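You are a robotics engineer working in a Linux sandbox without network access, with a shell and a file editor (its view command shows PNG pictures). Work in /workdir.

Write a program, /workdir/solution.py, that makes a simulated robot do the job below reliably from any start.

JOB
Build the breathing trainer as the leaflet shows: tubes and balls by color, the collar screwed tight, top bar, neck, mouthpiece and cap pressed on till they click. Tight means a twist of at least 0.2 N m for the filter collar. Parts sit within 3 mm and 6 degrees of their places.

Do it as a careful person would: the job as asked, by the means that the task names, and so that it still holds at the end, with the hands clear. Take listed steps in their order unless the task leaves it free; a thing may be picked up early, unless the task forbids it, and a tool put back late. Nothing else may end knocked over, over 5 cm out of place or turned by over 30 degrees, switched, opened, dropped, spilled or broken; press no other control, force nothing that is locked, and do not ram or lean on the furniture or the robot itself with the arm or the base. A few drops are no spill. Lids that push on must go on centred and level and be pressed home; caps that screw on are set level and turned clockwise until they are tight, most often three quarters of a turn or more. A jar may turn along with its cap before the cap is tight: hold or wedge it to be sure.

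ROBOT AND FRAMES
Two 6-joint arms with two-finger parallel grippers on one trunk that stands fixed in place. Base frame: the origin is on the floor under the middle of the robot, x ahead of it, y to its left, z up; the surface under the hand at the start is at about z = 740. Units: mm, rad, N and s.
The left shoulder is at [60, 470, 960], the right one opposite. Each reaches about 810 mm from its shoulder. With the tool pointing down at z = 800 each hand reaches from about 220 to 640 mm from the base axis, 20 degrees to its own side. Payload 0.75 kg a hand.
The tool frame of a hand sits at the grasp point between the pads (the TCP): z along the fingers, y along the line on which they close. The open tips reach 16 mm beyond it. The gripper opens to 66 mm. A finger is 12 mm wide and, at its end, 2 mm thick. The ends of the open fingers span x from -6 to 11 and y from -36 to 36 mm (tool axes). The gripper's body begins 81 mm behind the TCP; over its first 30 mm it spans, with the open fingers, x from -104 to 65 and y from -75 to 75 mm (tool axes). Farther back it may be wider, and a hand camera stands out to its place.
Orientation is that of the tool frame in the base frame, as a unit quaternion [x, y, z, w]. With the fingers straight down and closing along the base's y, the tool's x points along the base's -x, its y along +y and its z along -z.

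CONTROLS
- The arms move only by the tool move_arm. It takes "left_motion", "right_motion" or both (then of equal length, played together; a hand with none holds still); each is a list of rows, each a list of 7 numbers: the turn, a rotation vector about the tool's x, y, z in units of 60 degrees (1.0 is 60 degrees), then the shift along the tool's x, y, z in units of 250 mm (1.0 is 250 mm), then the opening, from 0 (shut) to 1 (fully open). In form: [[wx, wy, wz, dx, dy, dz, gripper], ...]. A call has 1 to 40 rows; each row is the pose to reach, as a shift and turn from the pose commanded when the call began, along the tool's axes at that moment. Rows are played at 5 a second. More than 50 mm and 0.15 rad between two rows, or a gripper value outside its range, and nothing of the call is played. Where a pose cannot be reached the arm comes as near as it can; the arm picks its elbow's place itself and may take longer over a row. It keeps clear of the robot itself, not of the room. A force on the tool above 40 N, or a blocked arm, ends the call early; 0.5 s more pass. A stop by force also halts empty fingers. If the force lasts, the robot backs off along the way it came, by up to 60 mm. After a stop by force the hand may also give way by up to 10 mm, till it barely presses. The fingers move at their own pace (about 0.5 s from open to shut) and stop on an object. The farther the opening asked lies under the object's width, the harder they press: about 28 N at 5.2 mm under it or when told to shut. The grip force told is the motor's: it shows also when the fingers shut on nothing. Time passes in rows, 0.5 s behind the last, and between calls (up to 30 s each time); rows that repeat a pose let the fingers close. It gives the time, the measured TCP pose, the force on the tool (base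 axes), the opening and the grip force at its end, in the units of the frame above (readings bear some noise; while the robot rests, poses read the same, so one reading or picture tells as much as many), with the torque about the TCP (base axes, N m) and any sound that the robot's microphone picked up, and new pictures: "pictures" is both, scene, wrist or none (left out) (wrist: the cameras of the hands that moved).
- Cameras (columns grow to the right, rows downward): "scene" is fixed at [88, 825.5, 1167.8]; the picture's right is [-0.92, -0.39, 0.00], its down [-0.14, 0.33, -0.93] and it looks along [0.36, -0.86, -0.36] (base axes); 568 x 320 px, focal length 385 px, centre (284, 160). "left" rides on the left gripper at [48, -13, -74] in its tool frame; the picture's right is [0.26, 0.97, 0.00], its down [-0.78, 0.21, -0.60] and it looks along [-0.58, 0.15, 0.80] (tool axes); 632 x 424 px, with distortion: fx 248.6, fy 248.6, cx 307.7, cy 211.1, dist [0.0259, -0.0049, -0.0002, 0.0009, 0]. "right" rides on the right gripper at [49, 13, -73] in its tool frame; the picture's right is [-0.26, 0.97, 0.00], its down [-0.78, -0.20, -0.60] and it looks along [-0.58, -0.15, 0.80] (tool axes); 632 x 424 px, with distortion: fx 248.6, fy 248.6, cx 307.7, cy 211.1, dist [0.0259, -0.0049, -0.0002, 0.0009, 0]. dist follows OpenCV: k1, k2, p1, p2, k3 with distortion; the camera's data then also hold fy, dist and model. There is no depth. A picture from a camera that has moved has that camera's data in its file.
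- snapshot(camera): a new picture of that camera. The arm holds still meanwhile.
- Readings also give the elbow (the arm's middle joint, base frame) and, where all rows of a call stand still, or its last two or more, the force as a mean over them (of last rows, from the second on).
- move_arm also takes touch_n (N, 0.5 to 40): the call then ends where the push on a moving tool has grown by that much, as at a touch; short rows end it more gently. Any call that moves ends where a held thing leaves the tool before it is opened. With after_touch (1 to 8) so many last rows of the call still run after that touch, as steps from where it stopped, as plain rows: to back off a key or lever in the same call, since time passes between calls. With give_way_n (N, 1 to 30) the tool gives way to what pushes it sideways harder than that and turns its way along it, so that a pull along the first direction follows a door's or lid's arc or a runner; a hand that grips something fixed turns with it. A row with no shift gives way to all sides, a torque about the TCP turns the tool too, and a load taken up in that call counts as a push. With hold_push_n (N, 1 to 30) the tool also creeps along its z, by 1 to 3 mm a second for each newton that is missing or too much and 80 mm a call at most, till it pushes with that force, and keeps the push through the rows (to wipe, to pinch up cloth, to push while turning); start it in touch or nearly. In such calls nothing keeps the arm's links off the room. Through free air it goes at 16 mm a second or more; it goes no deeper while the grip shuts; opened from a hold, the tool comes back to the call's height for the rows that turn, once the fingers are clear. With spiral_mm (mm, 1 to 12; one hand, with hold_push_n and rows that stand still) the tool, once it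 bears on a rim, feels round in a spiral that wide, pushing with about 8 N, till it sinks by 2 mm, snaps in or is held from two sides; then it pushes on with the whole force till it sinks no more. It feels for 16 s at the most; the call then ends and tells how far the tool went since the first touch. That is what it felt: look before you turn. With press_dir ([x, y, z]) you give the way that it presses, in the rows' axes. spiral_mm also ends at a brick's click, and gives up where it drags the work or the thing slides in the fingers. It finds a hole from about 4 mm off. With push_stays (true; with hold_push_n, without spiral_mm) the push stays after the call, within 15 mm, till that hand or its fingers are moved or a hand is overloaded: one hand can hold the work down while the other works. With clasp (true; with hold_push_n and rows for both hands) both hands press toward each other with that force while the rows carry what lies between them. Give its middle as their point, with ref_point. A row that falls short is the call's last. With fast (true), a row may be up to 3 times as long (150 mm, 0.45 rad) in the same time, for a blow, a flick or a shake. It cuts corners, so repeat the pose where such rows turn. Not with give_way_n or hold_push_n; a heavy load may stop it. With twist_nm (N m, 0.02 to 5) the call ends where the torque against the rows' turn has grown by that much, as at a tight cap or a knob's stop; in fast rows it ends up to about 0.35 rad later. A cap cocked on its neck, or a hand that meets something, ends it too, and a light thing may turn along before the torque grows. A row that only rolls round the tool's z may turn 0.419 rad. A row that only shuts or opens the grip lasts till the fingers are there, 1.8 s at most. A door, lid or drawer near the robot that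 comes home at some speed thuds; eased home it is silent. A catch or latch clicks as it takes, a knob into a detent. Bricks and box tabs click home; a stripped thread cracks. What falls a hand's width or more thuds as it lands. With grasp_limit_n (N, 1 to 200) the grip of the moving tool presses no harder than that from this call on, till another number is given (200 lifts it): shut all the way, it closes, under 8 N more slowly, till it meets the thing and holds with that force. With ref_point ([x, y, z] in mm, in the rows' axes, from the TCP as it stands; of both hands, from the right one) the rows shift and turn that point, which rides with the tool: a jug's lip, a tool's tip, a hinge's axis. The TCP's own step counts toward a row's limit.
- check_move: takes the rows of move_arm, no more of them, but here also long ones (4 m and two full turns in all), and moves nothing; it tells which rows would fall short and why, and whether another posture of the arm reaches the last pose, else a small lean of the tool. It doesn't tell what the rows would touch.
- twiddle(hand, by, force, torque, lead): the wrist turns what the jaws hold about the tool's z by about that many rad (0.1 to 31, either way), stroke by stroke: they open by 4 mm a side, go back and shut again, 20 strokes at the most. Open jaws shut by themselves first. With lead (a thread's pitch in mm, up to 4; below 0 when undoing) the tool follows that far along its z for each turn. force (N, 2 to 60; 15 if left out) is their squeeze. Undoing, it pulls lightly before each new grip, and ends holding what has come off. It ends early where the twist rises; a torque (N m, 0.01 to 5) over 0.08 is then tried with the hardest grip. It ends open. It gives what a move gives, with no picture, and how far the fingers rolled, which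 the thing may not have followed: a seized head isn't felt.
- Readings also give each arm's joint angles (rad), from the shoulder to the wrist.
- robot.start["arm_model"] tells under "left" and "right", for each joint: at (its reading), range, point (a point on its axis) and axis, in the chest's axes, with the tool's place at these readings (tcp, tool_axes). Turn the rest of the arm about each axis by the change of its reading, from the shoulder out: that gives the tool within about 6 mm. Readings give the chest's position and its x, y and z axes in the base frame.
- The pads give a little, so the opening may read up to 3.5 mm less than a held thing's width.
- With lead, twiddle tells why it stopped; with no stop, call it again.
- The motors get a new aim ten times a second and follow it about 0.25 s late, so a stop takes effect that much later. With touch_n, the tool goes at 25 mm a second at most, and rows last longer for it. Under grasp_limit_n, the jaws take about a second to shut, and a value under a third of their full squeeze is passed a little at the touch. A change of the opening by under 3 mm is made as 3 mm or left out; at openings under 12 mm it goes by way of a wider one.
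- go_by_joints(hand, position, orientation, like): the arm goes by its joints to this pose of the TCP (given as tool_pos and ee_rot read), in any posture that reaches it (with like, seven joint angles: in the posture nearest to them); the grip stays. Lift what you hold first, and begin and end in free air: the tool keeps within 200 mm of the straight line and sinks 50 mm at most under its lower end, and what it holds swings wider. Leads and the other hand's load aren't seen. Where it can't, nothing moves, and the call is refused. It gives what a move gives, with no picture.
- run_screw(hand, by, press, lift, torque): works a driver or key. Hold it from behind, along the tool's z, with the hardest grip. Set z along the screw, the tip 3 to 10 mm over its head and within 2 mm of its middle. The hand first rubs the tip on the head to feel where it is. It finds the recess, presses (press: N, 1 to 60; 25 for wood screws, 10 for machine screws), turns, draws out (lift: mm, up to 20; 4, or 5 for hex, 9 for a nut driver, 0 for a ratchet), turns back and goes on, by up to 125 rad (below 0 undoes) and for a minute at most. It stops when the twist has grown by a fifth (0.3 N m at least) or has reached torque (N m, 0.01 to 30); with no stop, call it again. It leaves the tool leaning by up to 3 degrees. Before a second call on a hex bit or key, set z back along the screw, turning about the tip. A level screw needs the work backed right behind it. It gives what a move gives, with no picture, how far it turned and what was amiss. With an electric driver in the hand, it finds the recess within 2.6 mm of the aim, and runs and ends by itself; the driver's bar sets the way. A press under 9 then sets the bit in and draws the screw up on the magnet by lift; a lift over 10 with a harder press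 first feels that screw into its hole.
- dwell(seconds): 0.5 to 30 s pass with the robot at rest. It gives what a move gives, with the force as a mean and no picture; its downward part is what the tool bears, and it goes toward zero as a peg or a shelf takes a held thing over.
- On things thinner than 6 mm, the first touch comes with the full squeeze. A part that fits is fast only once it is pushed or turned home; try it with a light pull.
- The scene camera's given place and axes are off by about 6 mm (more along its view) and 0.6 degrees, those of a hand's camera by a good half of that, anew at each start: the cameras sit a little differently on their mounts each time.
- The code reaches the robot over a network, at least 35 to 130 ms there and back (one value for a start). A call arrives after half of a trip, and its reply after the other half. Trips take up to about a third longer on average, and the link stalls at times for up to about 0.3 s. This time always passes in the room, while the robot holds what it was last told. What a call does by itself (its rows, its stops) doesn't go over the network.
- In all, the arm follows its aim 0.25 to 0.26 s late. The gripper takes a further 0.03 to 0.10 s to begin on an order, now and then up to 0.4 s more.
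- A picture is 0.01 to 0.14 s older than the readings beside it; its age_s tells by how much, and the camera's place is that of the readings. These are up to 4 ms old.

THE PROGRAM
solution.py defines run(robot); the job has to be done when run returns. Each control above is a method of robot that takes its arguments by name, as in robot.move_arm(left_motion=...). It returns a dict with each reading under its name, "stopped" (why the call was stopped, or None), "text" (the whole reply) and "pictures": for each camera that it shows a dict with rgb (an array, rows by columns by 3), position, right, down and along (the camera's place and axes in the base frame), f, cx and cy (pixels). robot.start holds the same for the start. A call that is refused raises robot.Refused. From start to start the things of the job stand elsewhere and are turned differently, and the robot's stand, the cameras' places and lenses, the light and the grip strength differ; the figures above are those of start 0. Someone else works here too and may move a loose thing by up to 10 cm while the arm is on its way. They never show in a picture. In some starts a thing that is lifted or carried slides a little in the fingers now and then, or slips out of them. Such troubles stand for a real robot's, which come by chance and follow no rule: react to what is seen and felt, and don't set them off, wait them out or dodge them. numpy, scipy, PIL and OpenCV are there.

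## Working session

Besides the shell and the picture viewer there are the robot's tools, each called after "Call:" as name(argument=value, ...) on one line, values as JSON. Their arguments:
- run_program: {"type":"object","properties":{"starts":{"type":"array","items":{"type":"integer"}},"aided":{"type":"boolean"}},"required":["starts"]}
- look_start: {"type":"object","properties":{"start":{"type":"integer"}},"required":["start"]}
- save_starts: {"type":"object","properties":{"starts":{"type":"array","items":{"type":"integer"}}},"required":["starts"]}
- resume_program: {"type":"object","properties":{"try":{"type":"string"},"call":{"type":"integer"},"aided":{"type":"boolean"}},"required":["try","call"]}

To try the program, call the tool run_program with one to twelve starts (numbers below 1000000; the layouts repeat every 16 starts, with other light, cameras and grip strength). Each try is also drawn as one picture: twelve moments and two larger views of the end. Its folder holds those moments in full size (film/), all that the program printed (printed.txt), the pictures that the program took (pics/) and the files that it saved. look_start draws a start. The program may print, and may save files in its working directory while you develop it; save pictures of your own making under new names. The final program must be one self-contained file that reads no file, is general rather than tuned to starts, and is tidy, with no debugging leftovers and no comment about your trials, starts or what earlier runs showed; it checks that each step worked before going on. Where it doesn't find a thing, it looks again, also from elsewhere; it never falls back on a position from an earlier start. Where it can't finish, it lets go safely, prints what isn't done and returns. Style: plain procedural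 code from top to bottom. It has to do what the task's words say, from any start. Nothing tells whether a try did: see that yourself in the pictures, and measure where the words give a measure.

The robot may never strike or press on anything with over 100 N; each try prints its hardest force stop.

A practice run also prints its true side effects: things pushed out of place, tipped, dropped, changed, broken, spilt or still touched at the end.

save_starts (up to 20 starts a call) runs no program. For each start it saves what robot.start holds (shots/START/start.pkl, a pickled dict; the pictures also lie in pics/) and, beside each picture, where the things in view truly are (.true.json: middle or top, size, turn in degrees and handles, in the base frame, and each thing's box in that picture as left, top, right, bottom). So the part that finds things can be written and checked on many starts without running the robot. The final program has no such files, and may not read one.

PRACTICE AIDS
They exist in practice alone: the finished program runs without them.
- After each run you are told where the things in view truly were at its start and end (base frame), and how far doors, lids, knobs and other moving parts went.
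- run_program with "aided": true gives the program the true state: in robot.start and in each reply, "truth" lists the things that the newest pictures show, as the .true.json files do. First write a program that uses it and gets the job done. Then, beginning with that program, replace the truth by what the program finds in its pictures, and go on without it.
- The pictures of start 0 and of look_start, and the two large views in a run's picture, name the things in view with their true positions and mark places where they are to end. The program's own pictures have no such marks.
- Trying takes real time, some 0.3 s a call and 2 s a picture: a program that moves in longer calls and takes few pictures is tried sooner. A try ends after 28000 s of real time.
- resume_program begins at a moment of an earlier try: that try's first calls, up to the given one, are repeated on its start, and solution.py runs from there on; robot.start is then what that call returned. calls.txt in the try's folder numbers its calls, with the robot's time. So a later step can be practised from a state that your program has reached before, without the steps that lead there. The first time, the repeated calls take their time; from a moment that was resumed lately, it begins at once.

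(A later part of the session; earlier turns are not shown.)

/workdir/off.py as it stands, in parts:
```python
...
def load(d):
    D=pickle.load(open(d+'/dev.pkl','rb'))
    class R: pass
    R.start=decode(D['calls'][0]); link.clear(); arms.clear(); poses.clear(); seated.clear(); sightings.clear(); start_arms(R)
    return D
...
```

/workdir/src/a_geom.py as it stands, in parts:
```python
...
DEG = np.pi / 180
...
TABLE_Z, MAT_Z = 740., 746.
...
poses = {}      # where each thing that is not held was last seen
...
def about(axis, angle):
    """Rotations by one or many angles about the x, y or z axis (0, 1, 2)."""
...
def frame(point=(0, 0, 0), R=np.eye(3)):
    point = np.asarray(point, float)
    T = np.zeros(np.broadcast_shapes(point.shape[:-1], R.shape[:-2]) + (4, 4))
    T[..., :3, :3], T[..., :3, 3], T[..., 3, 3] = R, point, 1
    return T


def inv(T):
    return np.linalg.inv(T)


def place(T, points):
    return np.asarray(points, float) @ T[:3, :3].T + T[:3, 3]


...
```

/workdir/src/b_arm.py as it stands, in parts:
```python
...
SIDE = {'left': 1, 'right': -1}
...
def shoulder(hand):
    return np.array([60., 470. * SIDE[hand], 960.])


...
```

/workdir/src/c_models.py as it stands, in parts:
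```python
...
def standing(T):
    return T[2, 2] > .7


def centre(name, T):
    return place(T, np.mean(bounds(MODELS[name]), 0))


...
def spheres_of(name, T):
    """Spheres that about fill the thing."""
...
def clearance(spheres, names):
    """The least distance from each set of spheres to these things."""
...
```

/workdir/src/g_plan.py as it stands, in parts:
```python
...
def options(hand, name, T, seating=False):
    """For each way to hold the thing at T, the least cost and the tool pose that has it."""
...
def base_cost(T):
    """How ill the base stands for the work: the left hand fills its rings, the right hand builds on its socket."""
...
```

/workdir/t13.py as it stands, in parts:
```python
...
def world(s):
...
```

```bash
cd /workdir && cat src/e_calib.py src/f_find.py src/dev.py
```

```text
# ---------------------------------------------------------------- calibration

def spread(shift, height, tilt, yaw):
    """The weight of an expected pose that is known within these mm and degrees."""
    return np.diag(1 / np.square([shift, shift, height, tilt * DEG, tilt * DEG, yaw * DEG]))


def both_axes(R):
    return np.kron(np.eye(2), R)


def fit_mount(hand, views):
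    """Finds where the camera sits on the hand from the open fingers' edges, which stay put from view to view."""
    levels = [np.log(view['image'].mean(2) + 25) for view in views]
    edges = np.tanh(np.median([np.hypot(*np.gradient(level)) for level in levels], 0) / .05)
    points = np.vstack([np.linspace(a, b, 14)[1:-1] for a, b in zip(FINGER_EDGE, FINGER_EDGE[1:])])
    points = both_fingers(points, FULL_OPENING).reshape(-1, 3)
    grid = (np.indices((25, 25, 25)).reshape(3, -1).T - 12) * [1, 1, 2]
    for step, blur in ((.8, 1.5), (.1, 1.)):
        pixels = project(views[0], place(inv(arms[hand]['mount']), points) - step * grid[:, None])
        best = sample(cv2.GaussianBlur(edges, (0, 0), blur), pixels).mean(1).argmax()
        arms[hand]['mount'] = arms[hand]['mount'] @ frame(step * grid[best])
    for view in views:
        locate_camera(mask_fingers(view))


def note_base(view, found, moved):
    """Keeps a view of the base and calibrates anew. Views with no move of the base between them share a stay."""
    axes = both_axes(view['T'][:3, :3])
    doubt = 2 * np.linalg.inv(found['evidence'] + spread(100, 100, 60, 60)) + np.linalg.inv(spread(.4, .4, .15, .15))
    stay = dict(T=found['T']) if moved or not sightings else sightings[-1]['stay']
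    sightings.append(dict(hand=view['hand'], reading=view['reading'], seen=inv(view['T']) @ found['T'],
                          weight=axes.T @ np.linalg.inv(doubt) @ axes, stay=stay))
    calibrate()
    locate_camera(view)


def calibrate():
    """Finds the joints' offsets and the cameras' places with which all views of the base agree."""
    stays = list({id(s['stay']): s['stay'] for s in sightings}.values())
    known = 1 / np.square([3 * DEG] * 6 + [.3] * 3 + [.35 * DEG] * 3)
    for tolerance in (1e4, 300, 40, 12, 12):
        size = 24 + 6 * len(stays)
        normal, pull = np.zeros((size, size)), np.zeros(size)
        normal[:24, :24] = np.diag(np.tile(known, 2))
        pull[:24] = -np.concatenate([known * np.r_[arm['offsets'], arm['mount_error']] for arm in arms.values()])
        for k, stay in enumerate(stays):
            expected, weight = resting('base', stay['T'])
            own = slice(24 + 6 * k, 30 + 6 * k)
            normal[own, own], pull[own] = weight, weight @ gap(expected, stay['T'])
        for s in sightings:
            hand, k = s['hand'], [id(stay) for stay in stays].index(id(s['stay']))
            q = true_joints(hand, s['reading'])
            R, camera = forward(hand, q)[:3, :3], forward(hand, q) @ mount(hand)
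            T = camera @ s['seen']
            slopes, first = np.zeros((6, size)), 12 * list(arms).index(hand)
            slopes[:, first:first + 6] = jacobian(hand, q, T[:3, 3])
            slopes[:, first + 6:first + 12] = both_axes(R)
            slopes[:3, first + 9:first + 12] = np.cross(R.T, T[:3, 3] - place(forward(hand, q), FINGERTIP)).T
            slopes[:, 24 + 6 * k:30 + 6 * k] = -np.eye(6)
            weight = both_axes(camera[:3, :3]) @ s['weight'] @ both_axes(camera[:3, :3]).T
            error = gap(s['stay']['T'], T)
            s['misfit'] = error @ weight @ error
            weight = weight / (1 + s['misfit'] / tolerance)
            normal += slopes.T @ weight @ slopes
            pull += slopes.T @ weight @ error
        step = np.linalg.solve(normal, pull)
        for k, arm in enumerate(arms.values()):
            arm['offsets'] = arm['offsets'] + step[12 * k:12 * k + 6]
            arm['mount_error'] = arm['mount_error'] + step[12 * k + 6:12 * k + 12]
        for k, stay in enumerate(stays):
            stay['T'] = nudged(stay['T'], step[24 + 6 * k:30 + 6 * k])


# ---------------------------------------------------------------- finding things

PLAIN_SCORE = .22   # the share of borders that a model finds by chance
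MAT_HALF, PLAN_CORNER, LEAFLET_LEAN = np.array([125., 310.]), np.array([160., -560.]), 30 * DEG


def inside_mat(points):
    """How far the points lie inside the mat's edge."""
    if 'mat' not in poses:
        return np.zeros(np.shape(points)[:-1])
    return (MAT_HALF - np.abs(place(inv(poses['mat']), points)[..., :2])).min(-1)


def footprint(name, T):
    """Points on which the thing rests."""
    low, high = bounds(MODELS[name])
    if name == 'base':
        return place(T, [(-88, -20, 0), (-88, 20, 0), (88, 20, 0), (86, -88, 0), (46, -88, 0)])
    if abs(T[2, 2]) < .7:
        return place(T, [(0, 0, 0), (0, 0, high[2])]) - high[0] * UP
    return place(T, np.array([(1, 0, 0), (-1, 0, 0), (0, 1, 0), (0, -1, 0)]) * high) - high[2] * (T[2, 2] < 0) * UP


def resting(name, T):
    """The nearest pose in which the thing rests on the mat or the table, and the weight of that expectation."""
    axis, pivot = T[:3, 2], centre(name, T)
    level = unit(axis * [1, 1, 0]) if is_round(name) and abs(axis[2]) < .7 else UP * np.sign(axis[2])
    T = frame(R=swing(axis, level) @ T[:3, :3])
    T = shifted(T, pivot - centre(name, T))
    feet = footprint(name, T)
    inside = inside_mat(feet)
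    floor = TABLE_Z + (MAT_Z - TABLE_Z) * ramp(inside, -4, 4).mean()
    flat = inside.min() > 6 or inside.max() < -6
    if name == 'base':
        weight = spread(80, .6, .25, 40) if flat else spread(80, 2, 1.5, 40)
    elif 'ball' in name:
        weight = spread(40, 2.5, .1, .1)
    else:
        weight = spread(40, 2, 2, 30) if flat else spread(40, 3, 7, 30)
    return shifted(T, (floor - feet[:, 2].mean()) * UP), weight


def overhead(views, hue, height):
    """How well a level plane matches a hue on average (2 mm cells from PLAN_CORNER on), and where it is seen at all."""
    points = np.dstack([np.moveaxis(np.indices((350, 560)), 0, -1) * 2 + PLAN_CORNER, np.full((350, 560), height)])
    total = seen = 0
    for view in views:
        ahead = place(inv(view['T']), points)
        pixels = project(view, ahead)
        free = sample(view['free'], pixels) * (ahead[..., 2] > 30)
        total, seen = total + free * sample(view['maps'][HUES.index(hue)], pixels), seen + free
    return total / np.maximum(seen, .01), seen > .5


def best_rectangle(evidence, half, widest_yaw, apron=0):
    """The pose on the plan of the rectangle that holds the most evidence, with the least in an apron before it."""
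    cells, trials = np.moveaxis(np.indices((351, 351)), 0, -1) * 2. - 350, []
    evidence = np.pad(np.float32(evidence), 175)
    for R in about(2, np.arange(-widest_yaw, widest_yaw + .1, 1) * DEG):
        x, y = np.moveaxis(cells @ R[:2, :2], -1, 0)
        shape = (np.abs(y) < half[1]) * (1. * (np.abs(x) < half[0]) - (x < -half[0]) * (x > -half[0] - apron))
        _, best, _, at = cv2.minMaxLoc(cv2.matchTemplate(evidence, np.float32(shape), cv2.TM_CCORR))
        trials.append((best / (shape > 0).sum(), frame(np.r_[PLAN_CORNER + 2 * np.array(at[::-1]), TABLE_Z], R)))
    return max(trials, key=lambda trial: trial[0])


def find_mat(views):
    match, seen = overhead(views, 'mat', MAT_Z)
    score, poses['mat'] = best_rectangle(np.clip(match - .4, -.3, .3) * seen, MAT_HALF, 10)
    return score > .1


def find_leaflet(views):
    match, seen = overhead(views, 'cream', TABLE_Z)
    cells = np.dstack([np.moveaxis(np.indices(match.shape), 0, -1) * 2 + PLAN_CORNER, 0 * match])
    seen &= inside_mat(cells) < -5
    table = np.median(match[seen & (inside_mat(cells) > -60)])
    score, T = best_rectangle(np.clip(match - (1 + 2 * table) / 3, -.1, .1) * seen, (40, 210), 20, 40)
    if score > .03:
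        poses['leaflet'] = T @ frame((-40, 0, 0), about(1, LEAFLET_LEAN))


def taken(view, names):
    """A mask of the picture's parts that show these things."""
    mask = np.zeros(view['free'].shape, np.uint8)
    for name in names:
        for solid in MODELS[name]:
            points = corners(solid['low'] - 2, solid['high'] + 2)
            ahead = place(inv(view['T']) @ poses[name], np.linspace(points[:4], points[4:], 12).reshape(-1, 3))
            if solid['hue'] != 'clear' and (ahead[:, 2] > 20).any():
                cv2.fillConvexPoly(mask, cv2.convexHull(project(view, ahead[ahead[:, 2] > 20]).astype(np.int32)), 1)
    return mask


def spots(view, hue, least, most, known=()):
    """The middle pixels of the patches of a hue whose area on the table lies within bounds (mm2), clearest first."""
    match, found = view['maps'][HUES.index(hue)] * view['free'] * (1 - taken(view, known)), []
    for threshold in (.45, .6, .75, .92):
        mask = cv2.morphologyEx(np.uint8(match > threshold), cv2.MORPH_CLOSE, np.ones((3, 3)))
        _, labels, stats, middles = cv2.connectedComponentsWithStats(cv2.morphologyEx(mask, cv2.MORPH_OPEN, np.ones((2, 2))))
        points = on_plane(view, middles, MAT_Z + 25)
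        seen = place(inv(view['T']), points)
        areas = stats[:, 4] * (seen[:, 2] / view['f']) ** 2 * unit(seen)[:, 2]
        for i in np.flatnonzero((areas > least) & (areas < most) & (np.abs(points[:, :2] - (520, 0)) < (380, 600)).all(1)):
            x, y, width, height = stats[i, :4]
            window = np.s_[max(y - 5, 0):y + height + 5, max(x - 5, 0):x + width + 5]
            patch, values = labels[window] == i, view['maps'][HUES.index(hue)][window]
            rim = (cv2.dilate(np.uint8(patch), np.ones((9, 9))) > 0) & ~patch
            if i and rim.any():
                found.append(((values[patch].mean() - np.percentile(values[rim], 70)) * min(areas[i], most / 6) ** .5, middles[i]))
    pixels = []
    for _, pixel in sorted(found, key=lambda f: -f[0]):
        if all(np.linalg.norm(pixel - other) > 12 for other in pixels):
            pixels.append(pixel)
    return pixels


def on_table(point):
    x, y, _ = place(inv(poses['leaflet']), point) if 'leaflet' in poses else (-1, 0, 0)
    return 170 < point[0] < 780 and abs(point[1]) < 560 and (x < 0 or abs(y) > 210)


def find_base(view):
    """Looks for the base all over one picture."""
    model, trials = MODELS['base'], []
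    for pixel in spots(view, 'blue', 1500, 60000)[:2]:
        point = on_plane(view, pixel, MAT_Z + 30)
        for R in about(2, np.arange(0, 360, 15) * DEG):
            trials.append(best_shift(view, model, frame(point - R @ [20, -12, 30], R), 45))
    trials = [best_shift(view, model, T, 12)[1] for _, T in sorted(trials, key=lambda t: -t[0])[:3]]
    fits = [fit([view], model, T, T, spread(30, 20, 5, 15), reaches=(12, 8, 5, 3, 2.5)) for T in trials]
    return max(fits, key=lambda f: f['score'] * min(f['count'], 200), default=None)


def refind_base(view, T, span):
    """Looks for the base near a pose."""
    model = MODELS['base']
    trials = [best_shift(view, model, nudged(T, np.r_[np.zeros(5), yaw * DEG]), span) for yaw in (-6, 0, 6)]
    T = max(trials, key=lambda t: t[0])[1]
    return fit([view], model, T, T, spread(30, 20, 5, 15), reaches=(12, 8, 5, 3, 2.5))


def attitudes(name):
    """The ways in which the thing may rest."""
    if name == 'top bar':
        return list(about(2, np.arange(0, 180, 10) * DEG))
    lying = list(about(2, np.arange(0, 180 if name == 'filter' else 360, 15) * DEG) @ about(1, np.pi / 2))
    return [np.eye(3)] + lying * ('ball' not in name)


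def match_spot(view, name, pixel):
    """Fits the thing, resting in the ways that suit best, to the patch around a pixel."""
    model, trials = MODELS[name], []
    anchor = middle(model[0]) if 'tube' in name else np.mean(bounds(model), 0)
    for R in attitudes(name):
        height = place(resting(name, frame(on_plane(view, pixel, MAT_Z), R))[0], anchor)[2]
        T = resting(name, frame(on_plane(view, pixel, height) - R @ anchor, R))[0]
        if on_table(centre(name, T)):
            trials.append(best_shift(view, model, T, 14))
    trials.sort(key=lambda trial: -trial[0] - 1e6 * standing(trial[1]))
    return [fit([view], model, T, *resting(name, T), reaches=(6, 4, 2.5)) for _, T in trials[:4]]


def scene_without(*names):
    return [(MODELS[name], T) for name, T in poses.items() if name not in names and name in PARTS + ['base']]


def support(views, name, T):
    """The mean score of a pose in the three views that suit it best, and the pose that the views agree on."""
    expected, weight = resting(name, T)
    scores, pull = [PLAIN_SCORE] * 3, weight @ gap(expected, T)
    for view in views:
        found = fit([view], MODELS[name], T, T, spread(3, 2, 2, 4), scene_without(name), reaches=(5, 2.5))
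        scores.append(found['score'] * min(found['count'] / 20, 1))
        if scores[-1] > PLAIN_SCORE + .1:
            trust = np.linalg.inv(np.linalg.inv(found['evidence'] + spread(50, 50, 50, 50)) + np.linalg.inv(spread(2, 2, 2, 2)))
            weight, pull = weight + trust, pull + trust @ gap(found['T'], T)
    return np.sort(scores)[-min(3, len(views)):].mean(), nudged(T, np.linalg.solve(weight, pull))


def candidates(name, views):
    """Looks for a loose thing all over these views; gives the likeliest poses with their scores."""
    model, fits = MODELS[name], []
    low, high = bounds(model)
    size = np.prod(np.sort(high - low)[1:])
    known = [other for other in poses if other != name and (other not in ('leaflet', 'mat') or kind(name) != 'tube')]
    for view in views:
        for pixel in spots(view, model[0]['hue'], size / 40, size * 3, known)[:4]:
            fits += match_spot(view, name, pixel)
    tried = []
    for found in sorted(fits, key=lambda f: -f['score'] * min(f['count'], 30)):
        gaps = [(np.linalg.norm(centre(name, found['T']) - centre(name, T)), angle_between(found['T'][:3, 2], T[:3, 2]))
                for T in tried if standing(T) == standing(found['T'])]
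        if found['score'] > PLAIN_SCORE and sum(d < 30 for d, _ in gaps) < 2 and all(d > 6 or a > .15 for d, a in gaps):
            tried.append(found['T'])
    fallen = .1 * (name in ('collar', 'cap'))
    return [(score - fallen * (not standing(T)), name, T) for score, T in (support(views, name, T) for T in tried[:12])]


def search(names, views):
    """Finds loose things in these views. Where two fit the same patch, the better fit has it."""
    for name in names:
        poses.pop(name, None)
    for score, name, T in sorted((c for name in names for c in candidates(name, views)), key=lambda c: -c[0]):
        if name not in poses and score > PLAIN_SCORE + .12 and clearance(spheres_of(name, T), list(poses)) > -7:
            poses[name] = T
            DEV.setdefault('score', {})[name] = score  # DEV


import pickle, time, copy, os
np.set_printoptions(precision=1, suppress=True, linewidth=170)
DEV = dict(calls=[], truth={}, t0=time.time())
class Tap:
    def __init__(s, robot):
        s.r = robot; s.start = robot.start; s.Refused = robot.Refused; s.keep('start', {}, robot.start)
    def keep(s, name, a, r):
        for o in r.get('truth') or []: DEV['truth'][o['name']] = o
        e = {k: v for k, v in r.items() if k != 'pictures'}
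        e['pictures'] = {c: {k: (cv2.imencode('.png', v)[1] if k == 'rgb' else v) for k, v in p.items()} for c, p in (r.get('pictures') or {}).items()}
        DEV['calls'].append(e)
    def __getattr__(s, name):
        def f(**a):
            r = getattr(s.r, name)(**a); s.keep(name, a, r)
            t = r.get('text', '')
            if r.get('stopped') or 'reach' in t or 'sound' in t or 'heard' in t:
                print('   !call', len(DEV['calls']) - 1, r.get('stopped'), [l for l in t.split('\n') if 'reach' in l or 'sound' in l or 'heard' in l])
            return r
        return f
def dev_save():
    pickle.dump(DEV, open('dev.pkl', 'wb'))
```

```bash
cd /workdir && cat src/g_plan.py t13.py off.py body.py
```

```text
# ---------------------------------------------------------------- planning

STAND_OFF = 45.     # how far the hand waits from a grip, and backs away from it
WIDTHS = dict(tube=31., ball=24., bar=38., filter=23., collar=42., neck=24., mouthpiece=23.5, cap=23.5, base=18.2)
GRIP_HEIGHTS = dict(tube=(93, 80), filter=(19, 13), collar=(21, 13), neck=(51, 38), mouthpiece=(14,), cap=(12,))
ENTRIES = dict(tube=10., ball=8., bar=8., filter=10., collar=14., neck=14., mouthpiece=14., cap=14.)
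DROPS = dict(ball=98., filter=5.)   # these are let go above their seats, where the fingers do not fit


def hand_spheres(opening):
    finger = np.vstack([row((0, 1.5, 14.2), (-13, 17, -50), 1.5, 11), row((7, 1.5, 14.2), (11, 17, -50), 1.5, 11),
                        row((-10, 17, -64), (-8, 17, -78), 11), row((16, 17, -62), (16, 17, -76), 11)])
    fingers = [(finger + [0, opening / 2, 0, 0]) * [1, side, 1, 1] for side in (1, -1)]
    rail = [row((x, -62, -95), (x, 62, -95), 14) for x in (-7, 7)]
    cameras = [(54, -14, -81, 13), (54, 14, -81, 13), (40, 0, -105, 18), (-82, 0, -120, 29), (-45, 0, -135, 25)]
    return np.vstack(fingers + rail + [cameras, row((0, 0, -130), (0, 0, -200), 35)])


def arm_spheres(hand, q, opening, laden=False):
    """Spheres that fill the hand and forearm, and what the hand holds, for one or many sets of joint angles."""
    T, points, _ = chain(hand, q)
    spheres = hand_spheres(opening)
    if laden and arms[hand]['held']:
        spheres = np.vstack([spheres, spheres_of(arms[hand]['held'], arms[hand]['in_hand'])])
    forearm = np.moveaxis(np.linspace(points[..., 3, :], points[..., 2, :], 6)[1:], 0, -2)
    return np.concatenate([carried(T, spheres), np.concatenate([forearm, 0 * forearm[..., :1] + 38], -1)], -2)


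def over_floor(spheres):
    """How far each set of spheres keeps above the mat, the table and what stands beside the table."""
    inside = inside_mat(spheres[..., :3]) + spheres[..., 3]
    aside = np.abs(spheres[..., 1] - poses['mat'][1, 3]) + spheres[..., 3] > 495 if 'mat' in poses else False
    floor = np.where(aside, TABLE_Z + 60, np.where(inside > -6, MAT_Z, TABLE_Z))
    return (spheres[..., 2] - spheres[..., 3] - floor).min(-1)


def from_other_arm(hand, spheres):
    other = other_hand(hand)
    theirs = arm_spheres(other, true_joints(other), arms[other]['opening'])
    mine, theirs = (a[..., a.reshape(-1, *a.shape[-2:])[0, :, 3] > 9, :] for a in (spheres, theirs))
    squares = (mine[..., :3] ** 2).sum(-1)[..., None] + (theirs[:, :3] ** 2).sum(1) - 2 * mine[..., :3] @ theirs[:, :3].T
    return (np.sqrt(np.maximum(squares, 0)) - mine[..., 3:] - theirs[:, 3]).min((-1, -2))


def other_hand(hand):
    return 'right' if hand == 'left' else 'left'


def raised(hand, q, height):
    """The posture with the wrist higher, and drawn in where it has to be."""
    T = shifted(forward(hand, q), height * UP)
    wrist = T[:3, 3] - TOOL_LENGTH * T[:3, 2] - shoulder(hand)
    excess = 1 - np.sqrt(max(586 ** 2 - wrist[2] ** 2, 1e4)) / np.hypot(*wrist[:2])
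    return np.clip(inverse(hand, shifted(T, -max(excess, 0) * wrist * [1, 1, 0]))[0], JOINT_LOW, JOINT_HIGH) if height else q


def route(hand, start, goal, opening):
    """The lowest path between two postures that keeps clear of everything, and how much room it lacks."""
    best = -np.inf, None
    heights = [(a, b) for a in (0, 30, 70, 120, 180) for b in (0, 30, 70, 120, 180)]
    for first, last in sorted(heights, key=lambda h: sum(h) + max(h)):
        path = joint_path(hand, [start, raised(hand, start, first), raised(hand, goal, last), goal])
        fine = np.vstack([np.linspace(a, b, 3)[:2] for a, b in zip([start] + path, path)] + [goal])
        spheres = arm_spheres(hand, fine, opening, True)
        room = np.min([clearance(spheres, list(poses)), over_floor(spheres), from_other_arm(hand, spheres) - 10], 0)
        run = np.r_[0, np.cumsum(np.linalg.norm(np.diff(spheres[..., :3], axis=0), axis=-1).max(1))]
        need = np.minimum(20, np.minimum(room[0] + .12 * run, room[-1] + .12 * (run[-1] - run)) - 2)
        best = max(best, (min((room - need).min(), 0), path), key=lambda b: b[0])
        if best[0] == 0:
            break
    return best


def symmetries(name):
    """The moves, in its own axes, that leave the thing as it is."""
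    spins = about(2, np.arange(0, 360, 15 if is_round(name) else 180 if name == 'top bar' else 360) * DEG)
    if kind(name) == 'ball':
        return frame((0, 0, 12)) @ frame(R=np.vstack([spins @ about(1, a * DEG) for a in (0, 15, -15, 30, -30, 42)])) @ frame((0, 0, -12))
    return frame(R=spins)


def holds(name):
    """The ways to hold the thing: poses of the tool in its axes, and their costs."""
    if name == 'base':
        ways = [((x, 0, 106), spin, lean, 0) for x in (-83.4, 83.4) for spin in (90, 270) for lean in range(-45, 46, 15)]
    elif name == 'top bar':
        ways = [((0, 0, 15), 0, lean, 0) for lean in range(-30, 31, 15)]
    elif kind(name) == 'ball':
        ways = [((0, 0, 9), 0, 0, 0)]
    else:
        ways = [((0, 0, height), 0, lean, .3 * k) for k, height in enumerate(GRIP_HEIGHTS[kind(name)])
                for lean in (0, 10, -10, 20, -20, 32, -32, 45, -45, 60, -60, 75, -75, 90, -90, 105, -105, 120, -120, 135, -135)]
    pad = frame((0 if name == 'collar' else -3.5, 0, -12.5 if kind(name) == 'ball' else -8.5))
    return np.array([frame(point, downward(spin, lean)) @ pad for point, spin, lean, _ in ways]), np.array([w[3] for w in ways])


def grip_costs(hand, name, T, grips, rise, slack):
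    """For tool poses at which the thing at T is taken or left: how awkward each is; infinite where it cannot be done."""
    flat = grips.reshape(-1, 4, 4)
    stations = np.stack([flat, flat @ frame((0, 0, -STAND_OFF / 2)), flat @ frame((0, 0, -STAND_OFF)), shifted(flat, rise * UP)], 1)
    q, margin = inverse(hand, stations)
    upright = -flat[:, 2, 2]
    able = np.flatnonzero((margin.min(1) > .02) & (upright > .55) & (np.abs(q[:, 0, 3]) < 1.7)
                          & (stations[:, 2, 0, 3] - TOOL_LENGTH * flat[:, 0, 2] > 190))
    costs = np.full(len(flat), np.inf)
    if len(able):
        q, spheres = q[able], arm_spheres(hand, q[able], min(WIDTHS[kind(name)] + slack, FULL_OPENING))
        room = clearance(spheres, [other for other in poses if other not in (name, 'mat')]).min(1)
        low = over_floor(spheres[:, 0][:, spheres[0, 0, :, 3] > 6]) - 4
        tips = over_floor(spheres[:, 0])
        own = (distance(MODELS[name], place(inv(T), spheres[:, 0, :, :3])) - spheres[:, 0, :, 3]).min(1)
        costs[able] = np.where((np.minimum(room, low) > 0) & (tips > 1.5) & (own > 0),
                               4 * (1 - upright[able]) + 2 * ramp(-margin[able].min(1), -.3, 0) + .15 * q[:, 0, 3] ** 2
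                               + .04 * q[:, 0, 5] ** 2 + 3 * ramp(-room, -14, 0) ** 2 + 2 * ramp(-low, -10, 0), np.inf)
    return costs.reshape(grips.shape[:-2])


def release_pose(name):
    return poses['base'] @ frame(np.add(SEATS[name], DROPS.get(kind(name), 0) * UP))


def options(hand, name, T, seating=False):
    """For each way to hold the thing at T, the least cost and the tool pose that has it."""
    ways, extra = holds(name)
    grips = T @ symmetries(name) @ ways[:, None]
    costs = grip_costs(hand, name, T, grips, ENTRIES[kind(name)] + 14 if seating else 25, 8 if seating else 14) + extra[:, None]
    if seating:
        lean = np.arccos(np.clip(-grips[..., 2, :3][..., 2], -1, 1))
        costs = np.where(lean < (5 if name == 'collar' else 24) * DEG, costs + 2 * lean + 5 * extra[:, None], np.inf)
    return costs.min(1), grips[np.arange(len(ways)), costs.argmin(1)]


def best_move(name, picks, goals, seating=False):
    """The cheapest way to take the thing to one of these goals (each a cost and a pose), or None."""
    best = None
    for hand, (pick_costs, pick_grips) in picks.items():
        for extra, T in goals if np.isfinite(pick_costs).any() else []:
            costs, grips = options(hand, name, T, seating)
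            costs = costs + pick_costs + extra
            k = costs.argmin()
            if costs[k] < (best['cost'] if best else np.inf):
                best = dict(cost=costs[k], hand=hand, pick=pick_grips[k], leave=grips[k], goal=T, seating=seating)
    return best


def free_spots(hand, name, count):
    """Flat, free places in easy reach of the hand, well apart, with their costs."""
    size = bounds(MODELS[name])[1].max() / 2 + 8
    points = place(poses['mat'], [(x, y, 0) for x in range(-150, 151, 20) for y in range(-430, 431, 20)])
    room = np.min([clearance(np.c_[points[:, :2], 0 * points[:, :2] + (height, 0)][:, None], [n for n in poses if n != name])
                   for height in (MAT_Z, MAT_Z + 25)], 0)
    reach = np.linalg.norm((points - shoulder(hand))[:, :2], axis=1)
    costs = np.where((np.abs(inside_mat(points)) > size) & (room > min(size + 4, 50)) & (points[:, 0] > 270),
                     ((reach - 400) / 110) ** 2 + (60 - room) / 15 + .5 * (inside_mat(points) < 0), np.inf)
    chosen = []
    for i in np.argsort(costs):
        if costs[i] < 6 and len(chosen) < count and all(np.linalg.norm(points[i] - p) > 55 for _, p in chosen):
            chosen.append((costs[i], points[i]))
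    return chosen


def set_down(name, point, R):
    return resting(name, frame(point - R @ np.mean(bounds(MODELS[name]), 0), R))[0]


def plan_part(name):
    """The next move of a part: to its seat if one hold allows it, else to stand or to lie where it is taken better."""
    picks = {hand: options(hand, name, poses[name]) for hand in SIDE}
    seats = {hand: options(hand, name, release_pose(name), True) for hand in SIDE}
    fitters = [hand for hand in SIDE if np.isfinite(seats[hand][0]).any()]
    move = best_move(name, picks, [(0, release_pose(name))], True)
    if move or not fitters:
        return move
    places = [(hand, cost, point) for hand in fitters for cost, point in free_spots(hand, name, 5)]
    goals = [(cost + (options(hand, name, T)[0] + seats[hand][0]).min(), T) for hand, cost, point in places
             for T in [set_down(name, point, R) for R in attitudes(name)[:1 if is_round(name) else 18:3]]]
    goals = sorted((goal for goal in goals if np.isfinite(goal[0])), key=lambda goal: goal[0])[:5]
    move = best_move(name, picks, goals)
    if move or not goals or kind(name) in ('ball', 'bar'):
        return move
    stands = {hand: np.min([options(hand, name, T)[0] + cost for cost, T in goals], 0) for hand in SIDE}
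    goals = [(cost + (options(hand, name, T)[0] + stands[hand]).min(), T)
             for hand in SIDE if np.isfinite(picks[hand][0]).any() for cost, point in free_spots(hand, name, 3)
             for T in [set_down(name, point, R) for R in about(2, np.arange(0, 360, 30) * DEG) @ about(1, np.pi / 2)]]
    return best_move(name, picks, [goal for goal in goals if np.isfinite(goal[0])])


def base_cost(T):
    """How ill the base stands for the work: the left hand fills its rings, the right hand builds on its socket."""
    rings = np.linalg.norm((place(T, [(-44, 0, 0), (44, 0, 0)]) - shoulder('left'))[:, :2], axis=1).max()
    socket = np.linalg.norm((place(T, SOCKET + (0,)) - shoulder('right'))[:2])
    room = clearance(spheres_of('base', T), [name for name in poses if name != 'base' and name not in seated])
    if inside_mat(footprint('base', T)).min() < 3 or room < 8:
        return np.inf
    return (max(rings - 520, 0) / 35) ** 2 + (max(socket - 520, 0) / 25) ** 2 + 6 * ramp(-room, -35, 0) ** 2 \
        + (angle_between(T[:3, 0], (np.cos(-55 * DEG), np.sin(-55 * DEG), 0)) / (40 * DEG)) ** 2


def plan_base():
    """The next move of the base towards the best place for it."""
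    def at(x, y, yaw):
        return poses['mat'] @ frame((x, y, MAT_Z - TABLE_Z), about(2, yaw * DEG))

    goals = [at(x, y, yaw) for x in range(-70, 21, 10) for y in range(-60, 101, 12) for yaw in range(-90, -9, 10)]
    goals = sorted(((2 * base_cost(T), T) for T in goals), key=lambda goal: goal[0])[:12]
    picks = {hand: options(hand, 'base', poses['base']) for hand in SIDE}
    move = best_move('base', picks, goals)
    if move:
        return move
    onward = {hand: np.min([options(hand, 'base', T)[0] + cost for cost, T in goals[:3]], 0) for hand in SIDE}
    goals = [at(x, y, yaw) for x in (-30, 0, 25) for y in (-30, 0, 30) for yaw in range(0, 360, 30)]
    goals = [(min((options(hand, 'base', T)[0] + onward[hand]).min() for hand in SIDE), T) for T in goals if np.isfinite(base_cost(T))]
    return best_move('base', picks, goals)


exec(open('off.py').read())
import json
def truth(s):
    tr={}
    for f in sorted(glob.glob(f'shots/{s}/pics/*.true.json')):
        for o in json.load(open(f))['things']: tr[o['name']]=o
    return tr
def world(s):
    tr=truth(s); poses.clear(); seated.clear(); o=tr['trainer board']; poses['mat']=frame(o['centre'][:2]+[740],about(2,(o['yaw']+90)*DEG))
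    o=tr.get('trainer leaflet')
    if o: R=about(2,(o['yaw']+90)*DEG); poses['leaflet']=frame(o['centre']-R@[96.5,0,133],R@about(1,30*DEG))
    poses['base']=true_base(tr['trainer base'])
    for n in PARTS:
        o=tr[TN[n]]; R=np.eye(3)
        if n=='top bar': R=about(2,o['yaw']*DEG)
        elif o['tilt']>45 and 'ball' not in n: R=about(2,(0 if 'tube' in n else 180+o['yaw']%50-25)*DEG)@about(1,np.pi/2)
        poses[n]=set_down(n,np.array(o['centre']),R)
def desc(m):
    f=lambda T:'%d/%d'%(np.arccos(-T[2,2])/DEG,inverse(m['hand'],T)[0][5]/DEG)
    return '%s%.1f(%s>%s)'%(m['hand'][0],m['cost'],f(m['pick']),f(m['leave']))
D=load('runs/009_start17')
for h in SIDE: arms[h]['reading']=joints_for(h,frame((280,400*SIDE[h],1000),downward(0,0)))
for s in eval(sys.argv[1]):
    world(s); t=time.time(); out=[]
    for k in range(3):
        m=plan_base()
        if not m: out.append('BASE FAIL'); break
        poses['base']=m['goal']; out.append(desc(m))
        if base_cost(m['goal'])<12: break
    T=poses['base']; out.append('base %s %d c%.1f'%(place(inv(poses['mat']),T[:3,3])[:2].round(),np.arctan2(T[1,0],T[0,0])/DEG,base_cost(T)))
    for n in PARTS:
        o=[]
        for k in range(4):
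            m=plan_part(n)
            if not m: o.append('FAIL'); break
            o.append(desc(m))
            if m['seating']: break
            poses[n]=m['goal']
        poses[n]=poses['base']@frame(SEATS[n]); seated[n]=frame(SEATS[n])
        if len(o)>1 or 'FAIL' in o or m['cost']>3: out.append(n+':'+' '.join(o))
    print(s,int(time.time()-t),' | '.join(out),flush=True)
import glob,sys
for f in sorted(glob.glob('/workdir/src/[a-z]_*.py')): exec(compile(open(f).read(),f,'exec'))
exec(open('/workdir/src/dev.py').read())
def load(d):
    D=pickle.load(open(d+'/dev.pkl','rb'))
    class R: pass
    R.start=decode(D['calls'][0]); link.clear(); arms.clear(); poses.clear(); seated.clear(); sightings.clear(); start_arms(R)
    return D
def decode(e):
    e=dict(e); e['pictures']={c:dict(p,rgb=cv2.imdecode(p['rgb'],1)) for c,p in e['pictures'].items()}; return e
def views_of(D,idx=None):
    out=[]
    for i,e in enumerate(D['calls']):
        if idx is not None and i not in idx: continue
        for h in e['pictures']:
            if h!='scene':
                take_readings(decode(e)); out.append(dict(last_view(h),i=i))
    return out
TN={'base':'trainer base','top bar':'top bar','filter':'pleated filter','collar':'filter collar','neck':'ribbed neck','mouthpiece':'mouthpiece','cap':'dust cap','leaflet':'trainer leaflet'}
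for c in COLOURS: TN[c+' tube']=c+' banded tube'; TN[c+' ball']=c+' float ball'
def true_base(o):
    R=about(2,o['yaw']*DEG); return frame(np.array(o['centre'])-R@[0,-34,62.5],R)
def draw(v,items,sc=2,others=(),flip=True):
    im=cv2.resize(v['rgb'][:,:,::-1],None,fx=sc,fy=sc,interpolation=cv2.INTER_CUBIC)
    im[cv2.resize(v['free'],None,fx=sc,fy=sc)<.5,2]=110
    for model,T in items:
        P,n,hue=contour(v,model,T,list(others))
        for p in pixels_of(v,place(T,P)): cv2.circle(im,tuple(np.round((p+.5)*sc-.5).astype(int)),1 if sc>1.5 else 0,(255,0,255),-1)
    return np.ascontiguousarray(im[::-1,::-1]) if flip else im
def sheet(ims,cols,f='v/a.png'):
    ims=list(ims)
    while len(ims)%cols: ims.append(ims[0]*0)
    cv2.imwrite('/workdir/'+f,np.vstack([np.hstack(ims[i:i+cols]) for i in range(0,len(ims),cols)]))
def survey_cal(V):
    for h in SIDE: fit_mount(h,[v for v in V if v['hand']==h])
    for v in V:
        if v['i']==0: continue
        locate_camera(v)
        f=refind_base(v,sightings[-1]['stay']['T'],50) if sightings else find_base(v)
        if f and f['score']>.52 and f['count']>110: note_base(v,f,False)
    for v in V: locate_camera(v)
def load_old(d):
    L=pickle.load(open(d+'/log.pkl','rb')); D=dict(calls=[],truth={})
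    for e in L:
        e=dict(e); e['pictures']={c:dict(p,rgb=cv2.imencode('.png',p['rgb'])[1]) for c,p in (e.get('pictures') or {}).items()}; D['calls'].append(e)
        for o in e.get('truth') or []: D['truth'][o['name']]=o
    pickle.dump(D,open(d+'/dev.pkl','wb'))
def cal_run(d):
    D=load(d); V=views_of(D)
    if os.path.exists(d+'/cal.pkl'):
        a,l,p=pickle.load(open(d+'/cal.pkl','rb'))
        for h in SIDE: arms[h].update({k:a[h][k] for k in ('offsets','mount','mount_error')})
        link.update(l); poses.update(p)
        for v in V: locate_camera(mask_fingers(v))
        return D,V
    survey_cal(V); find_mat(V); calibrate()
    for v in V: locate_camera(v)
    find_mat(V); poses['base']=sightings[-1]['stay']['T']
    pickle.dump((arms,{},poses),open(d+'/cal.pkl','wb')); return D,V
def run(robot):
    start_arms(Tap(robot))
    for hand in SIDE:
        s=SIDE[hand]
        for x,y,z,yaw,pitch in ((330,130,1020,-35,5),(400,260,980,-80,20),(430,290,1000,-10,10),(280,330,1000,0,0),(270,200,960,-20,22)):
            q=joints_for(hand,frame((x,y*s,z),downward(yaw*s,pitch)))
            follow(hand,joint_path(hand,[true_joints(hand),q]),True)
            pass
        follow(hand,joint_path(hand,[true_joints(hand),joints_for(hand,frame((280,400*s,1000),downward(0,0)))]))
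    dev_save()
```

View /workdir/start0/pics/000_scene.png

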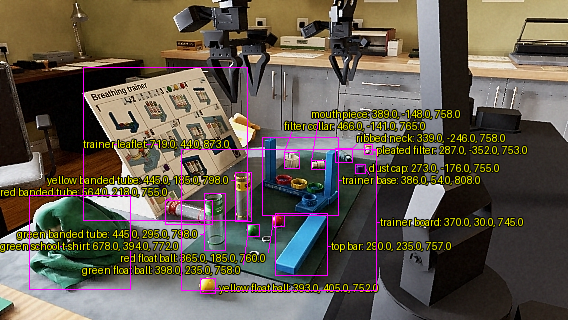

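```bash
cd /workdir && cat lay.py; export OMP_NUM_THREADS=1 OPENBLAS_NUM_THREADS=1; cat > t14.py <<'EOF'
exec(open('t13.py').read().split("for s in eval")[0])
for s in range(16):
    world(s); M=inv(poses['mat']); T=poses['base']
    print(s,'mat',poses['mat'][:2,3].round(),'base',T[:2,3].round(),int(np.arctan2(T[1,0],T[0,0])/DEG),' '.join('%s%s(%d,%d)'%(n[0]+n.split()[-1][:2] if ' ' in n else n[:3],'' if standing(poses[n]) else '~',*centre(n,poses[n])[:2]) for n in PARTS))
EOF
python3 t14.py
```

```text
from lib import *
import glob
def truth(s):
    tr={}
    for f in sorted(glob.glob(f'shots/{s}/pics/*.true.json')):
        for o in json.load(open(f))['things']: tr[o['name']]=o
    return tr
if __name__=='__main__':
  ims=[]
  for s in range(16):
    im=np.full((290,470,3),150,np.uint8); tr=truth(s)
    P=lambda p:np.int32(np.stack([235-np.array(p)[...,1]*.5,290-(np.array(p)[...,0]-200)*.5],-1))
    def rect(c,yaw,x0,x1,y0,y1,col): cv2.fillPoly(im,[P(np.array(c[:2])+np.array([[x0,y0],[x1,y0],[x1,y1],[x0,y1]])@rz(yaw*D)[:2,:2].T)],col)
    for k in sorted(tr,key=lambda k:'board' not in k):
        o=tr[k]; c=o['centre']
        col=(0,0,255) if 'red' in k else (0,255,255) if 'yellow' in k else (0,255,0) if 'green' in k else (200,0,160) if 'cap' in k else (255,230,150) if 'neck' in k else (0,130,255) if 'pleat' in k else (255,255,255)
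        if 'corners' in o: cv2.polylines(im,[P(np.array(o['corners'])[:,:2])],1,col); continue
        a,b,hh=o['size']
        if 'board' in k: rect(c,o['yaw'],-a/2,a/2,-b/2,b/2,(60,80,50))
        elif 'base' in k: rect(c,o['yaw'],-95,95,10,58,(255,120,0)); rect(c,o['yaw'],42,90,-58,10,(255,120,0))
        elif 'bar' in k: rect(c,o['yaw'],-a/2,a/2,-b/2,b/2,(255,160,60))
        elif 'leaflet' in k: rect(c,o['yaw'],-a/2,a/2,-b/2,b/2,(220,220,220))
        else:
            cv2.circle(im,tuple(P(c[:2])),int(a/4),col,-1)
            if o['tilt']>45: cv2.circle(im,tuple(P(c[:2])),int(hh/4),col,1)
    for h in SIDE: cv2.circle(im,tuple(P(shoulder(h)[:2])),290,(0,0,0),1)
    cv2.putText(im,str(s),(3,14),0,.5,(0,0,0)); im[0]=0; im[:,0]=0; ims.append(im)
  cv2.imwrite('v/a.png',np.vstack([np.hstack(ims[i:i+4]) for i in range(0,16,4)]))
0 mat [370.  30.] base [381.  20.] 171 rtu~(564,218) ytu(445,185) gtu(445,295) rba(365,185) yba(393,405) gba(398,235) tba(290,235) fil(287,-352) col(466,-141) nec~(339,-246) mou~(389,-148) cap(273,-176)
1 mat [470.  80.] base [588.  51.] 179 rtu(662,295) ytu(579,223) gtu(527,345) rba(436,215) yba(473,375) gba(465,290) tba(390,285) fil(309,-245) col(507,-72) nec~(419,-288) mou(440,-100) cap(362,-142)
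2 mat [370. -20.] base [373. -16.] -17 rtu(492,190) ytu(472,106) gtu(445,245) rba(398,146) yba(439,363) gba(365,190) tba(290,185) fil(355,-410) col(494,-204) nec~(378,-327) mou~(387,-197) cap(286,-239)
3 mat [470.  80.] base [530.  80.] -90 rtu(654,283) ytu~(647,214) gtu(565,329) rba(465,235) yba(402,427) gba(502,238) tba(390,285) fil(505,-216) col(501,-85) nec~(428,-178) mou~(419,-101) cap(312,-120)
4 mat [420.  30.] base [349.  56.] -21 rtu(612,203) ytu~(622,146) gtu~(619,290) rba(441,171) yba(428,339) gba(450,243) tba(340,235) fil~(575,-284) col(557,-161) nec~(541,-352) mou~(444,-124) cap(387,-214)
5 mat [420. -20.] base [388.  15.] 1 rtu~(617,176) ytu(495,135) gtu(495,245) rba(395,109) yba(415,245) gba(452,169) tba(340,185) fil(530,-300) col(544,-202) nec~(524,-408) mou~(460,-187) cap(369,-263)
6 mat [470. -20.] base [530. -20.] -90 rtu~(644,156) ytu(525,136) gtu(581,240) rba(444,110) yba(489,284) gba(465,190) tba(390,185) fil(530,-401) col(552,-175) nec~(487,-309) mou~(420,-163) cap(335,-225)
7 mat [470.  80.] base [390.  65.] -174 rtu(556,281) ytu~(663,199) gtu(545,345) rba(465,235) yba(440,385) gba(465,290) tba(390,285) fil(630,-248) col(495,-82) nec~(448,-288) mou~(403,-110) cap(303,-122)
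8 mat [432.  28.] base [374.  53.] 24 rtu(505,238) ytu(547,180) gtu(471,291) rba(426,183) yba(515,412) gba(425,238) tba(350,233) fil(327,-253) col(507,-115) nec~(394,-277) mou~(376,-144) cap(319,-200)
9 mat [370.  80.] base [445.  55.] -2 rtu~(547,257) ytu(445,235) gtu(445,345) rba(354,207) yba(309,443) gba(342,286) tba(290,285) fil(318,-272) col(405,-105) nec~(371,-235) mou(340,-100) cap(294,-135)
10 mat [400.  35.] base [303.  -8.] 105 rtu(583,212) ytu(515,158) gtu(488,287) rba(451,161) yba(398,300) gba(418,204) tba(309,217) fil(403,-252) col(482,-117) nec~(411,-347) mou(368,-144) cap(290,-209)
11 mat [370. -20.] base [472. -14.] -5 rtu(539,198) ytu(491,123) gtu(457,223) rba(365,135) yba(379,375) gba(345,178) tba(290,185) fil~(282,-353) col(463,-185) nec(360,-290) mou~(345,-163) cap(277,-260)
12 mat [467.  84.] base [484.  32.] -170 rtu(661,256) ytu(517,236) gtu(567,345) rba(461,216) yba(478,350) gba(493,292) tba(386,289) fil(346,-184) col(553,-102) nec~(475,-276) mou~(480,-70) cap(350,-120)
13 mat [470.  30.] base [412. -28.] -116 rtu(545,240) ytu(545,185) gtu(545,295) rba(465,185) yba(457,410) gba(501,243) tba(363,243) fil(481,-314) col(592,-148) nec~(470,-253) mou(440,-150) cap(385,-205)
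14 mat [470. -20.] base [492. -74.] -143 rtu(652,180) ytu(643,104) gtu(559,238) rba(510,167) yba(625,349) gba(439,195) tba(390,185) fil(508,-386) col(592,-191) nec~(407,-309) mou~(413,-214) cap(317,-243)
15 mat [370. -20.] base [468. -22.] 8 rtu(445,190) ytu(488,102) gtu~(565,128) rba(386,141) yba(393,247) gba(365,190) tba(290,185) fil(302,-329) col(440,-190) nec~(332,-279) mou~(367,-176) cap(280,-236)
```

```bash
cd /workdir && export OMP_NUM_THREADS=1 OPENBLAS_NUM_THREADS=1; cat > t15.py <<'EOF'
exec(open('t13.py').read().split("for s in eval")[0])
for s in (6,14):
    world(s)
    def at(x, y, yaw): return poses['mat'] @ frame((x, y, MAT_Z - TABLE_Z), about(2, yaw * DEG))
    G=[(base_cost(at(x,y,yaw)),x,y,yaw) for x in range(-110, 21, 10) for y in range(-60, 161, 12) for yaw in range(-120, 20, 10)]
    G.sort()
    picks = {hand: options(hand, 'base', poses['base']) for hand in SIDE}
    print(s,[ (h,np.isfinite(p[0]).sum()) for h,p in picks.items()])
    for g in G[:12]:
        T=at(*g[1:]); print(np.round(g,1), [(options(h,'base',T)[0]+picks[h][0]).min().round(1) for h in SIDE], np.linalg.norm((place(T, [(-44, 0, 0), (44, 0, 0)]) - shoulder('left'))[:, :2], axis=1).round(), np.linalg.norm((place(T, SOCKET + (0,)) - shoulder('right'))[:2]).round(), clearance(spheres_of('base', T), [name for name in poses if name != 'base']).round())
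EOF
python3 t15.py
```

```text
6 [('left', np.int64(5)), ('right', np.int64(6))]
[ 13.9 -60.    0.  -60. ] [np.float64(1.5), np.float64(0.6)] [558. 646.] 484.0 21.0
[ 14.1 -50.   12.  -50. ] [np.float64(1.5), np.float64(0.6)] [554. 642.] 508.0 15.0
[ 14.4 -60.   12.  -60. ] [np.float64(1.5), np.float64(0.6)] [549. 636.] 493.0 9.0
[ 14.5 -40.   12.  -40. ] [np.float64(2.1), np.float64(0.6)] [562. 648.] 526.0 21.0
[ 14.5 -40.   24.  -40. ] [np.float64(1.7), np.float64(0.8)] [552. 638.] 535.0 12.0
[  15.2    0.    36.  -110. ] [np.float64(1.4), np.float64(0.7)] [592. 634.] 552.0 20.0
[  15.3    0.    24.  -120. ] [np.float64(1.4), np.float64(0.7)] [608. 636.] 552.0 31.0
[ 15.4 -40.   12.  -50. ] [np.float64(1.5), np.float64(0.6)] [561. 648.] 515.0 15.0
[ 15.4 -30.   24.  -30. ] [np.float64(2.5), np.float64(1.2)] [560. 643.] 555.0 23.0
[ 15.5 -50.   12.  -60. ] [np.float64(1.5), np.float64(0.6)] [555. 642.] 499.0 9.0
[  15.6    0.    24.  -110. ] [np.float64(1.4), np.float64(0.7)] [601. 643.] 542.0 24.0
[ 15.6 -50.    0.  -70. ] [np.float64(1.5), np.float64(0.6)] [566. 650.] 484.0 17.0
14 [('left', np.int64(3)), ('right', np.int64(14))]
[  12.4  -20.    36.  -100. ] [np.float64(3.9), np.float64(0.3)] [572. 627.] 533.0 18.0
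[  12.6  -20.    24.  -100. ] [np.float64(3.8), np.float64(0.2)] [580. 637.] 524.0 29.0
[ 13.1 -20.   36.  -90. ] [np.float64(3.6), np.float64(0.5)] [566. 633.] 529.0 16.0
[  13.5  -20.    48.  -100. ] [np.float64(4.1), np.float64(0.5)] [563. 618.] 543.0 8.0
[ 13.9 -60.    0.  -60. ] [np.float64(3.6), np.float64(0.1)] [558. 646.] 484.0 21.0
[ 14.1 -40.   12.  -40. ] [np.float64(inf), np.float64(0.4)] [562. 648.] 526.0 24.0
[ 14.1 -50.   12.  -50. ] [np.float64(4.0), np.float64(0.4)] [554. 642.] 508.0 15.0
[  14.1  -10.    24.  -100. ] [np.float64(3.8), np.float64(0.3)] [587. 643.] 530.0 26.0
[  14.3  -20.    12.  -100. ] [np.float64(3.6), np.float64(0.1)] [589. 647.] 514.0 36.0
[  14.4  -10.    36.  -100. ] [np.float64(4.0), np.float64(0.5)] [579. 633.] 539.0 15.0
[ 14.4 -60.   12.  -60. ] [np.float64(3.6), np.float64(0.4)] [549. 636.] 493.0 9.0
[ 14.4 -10.   36.  -90. ] [np.float64(3.6), np.float64(0.5)] [573. 639.] 535.0 16.0
```

```bash
cd /workdir && ls runs/009_start17 runs/009_start17/pics | head -50; df -h . | tail -1; head -c 700 runs/009_start17/calls.txt; python3 - <<'EOF'
import pickle
D=pickle.load(open('/workdir/runs/009_start17/dev.pkl','rb'))
e=D['calls'][3]; print(list(e)); print(e['text'][:1500]); print(D['truth']['trainer base']); print(D['truth']['ribbed neck'])
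EOF
```

```text
runs/009_start17:
calls.txt
dev.pkl
film
film.png
pics
printed.txt
solution.py

runs/009_start17/pics:
000_left.json
000_left.png
000_right.json
000_right.png
000_scene.json
000_scene.png
001_left.json
001_left.png
002_left.json
002_left.png
004_left.json
004_left.png
005_left.json
005_left.png
007_left.json
007_left.png
010_right.json
010_right.png
011_right.json
011_right.png
013_right.json
013_right.png
014_right.json
014_right.png
016_right.json
016_right.png
/dev/vda        252G  1.9G   80G   3% /
1 2.6 s move_arm
2 5.6 s move_arm
3 9.4 s move_arm
4 12.1 s move_arm
5 14.5 s move_arm
6 17.5 s move_arm
7 20.1 s move_arm
8 23.2 s move_arm
9 27.1 s move_arm
10 29.7 s move_arm
11 32.1 s move_arm
12 35.1 s move_arm
['stopped', 'text', 'time_s', 'left_tool_pos', 'left_ee_rot', 'left_force', 'left_ft_torque', 'left_opening', 'left_finger_force', 'left_joint angles', 'left_elbow', 'right_tool_pos', 'right_ee_rot', 'right_force', 'right_ft_torque', 'right_opening', 'right_finger_force', 'right_joint angles', 'right_elbow', "left joints allow a turn about the tool's z of", 'chest position', 'chest axes', 'truth', 'pictures']
time_s: 9.4
left_tool_pos: [427.1, 292.5, 995.3]
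left_ee_rot: [0.088, 0.993, -0.006, 0.079]
left_force: [0.4, 0.1, -1.0]
left_ft_torque: [-0.1, 0.0, -0.01]
left_opening: 66.0
left_finger_force: 0.1
left_joint angles: [0.475, 0.082, 0.0, 1.695, -0.052, 1.213, 0.312]
left_elbow: [134.9, 431.9, 1253.7]
right_tool_pos: [283.9, -48.0, 1060.2]
right_ee_rot: [-0.003, 1.0, -0.008, -0.004]
right_force: [-1.3, -2.0, -1.0]
right_ft_torque: [0.11, 0.0, 0.01]
right_opening: 66.0
right_finger_force: 0.1
right_joint angles: [1.084, 0.461, 0.0, 0.916, 0.0, 1.782, 1.077]
right_elbow: [148.0, -304.9, 1201.9]
left joints allow a turn about the tool's z of: [3.316, -2.618]
chest position: [-0.0, 0.1, 959.9]
chest axes: [[1.0, 0.0, 0.0], [0.0, 1.0, 0.0], [0.0, 0.0, 1.0]]
{'name': 'trainer base', 'centre': [589.0, 85.0, 806.0], 'size': [190.0, 116.0, 125.0], 'yaw': 179.0, 'tilt': 2, 'foot_top_z': [740.0, 872.0]}
{'name': 'ribbed neck', 'centre': [419.0, -288.0, 752.0], 'size': [25.0, 24.0, 72.0], 'yaw': -96.0, 'tilt': 90, 'foot_top_z': [740.0, 764.0]}
```

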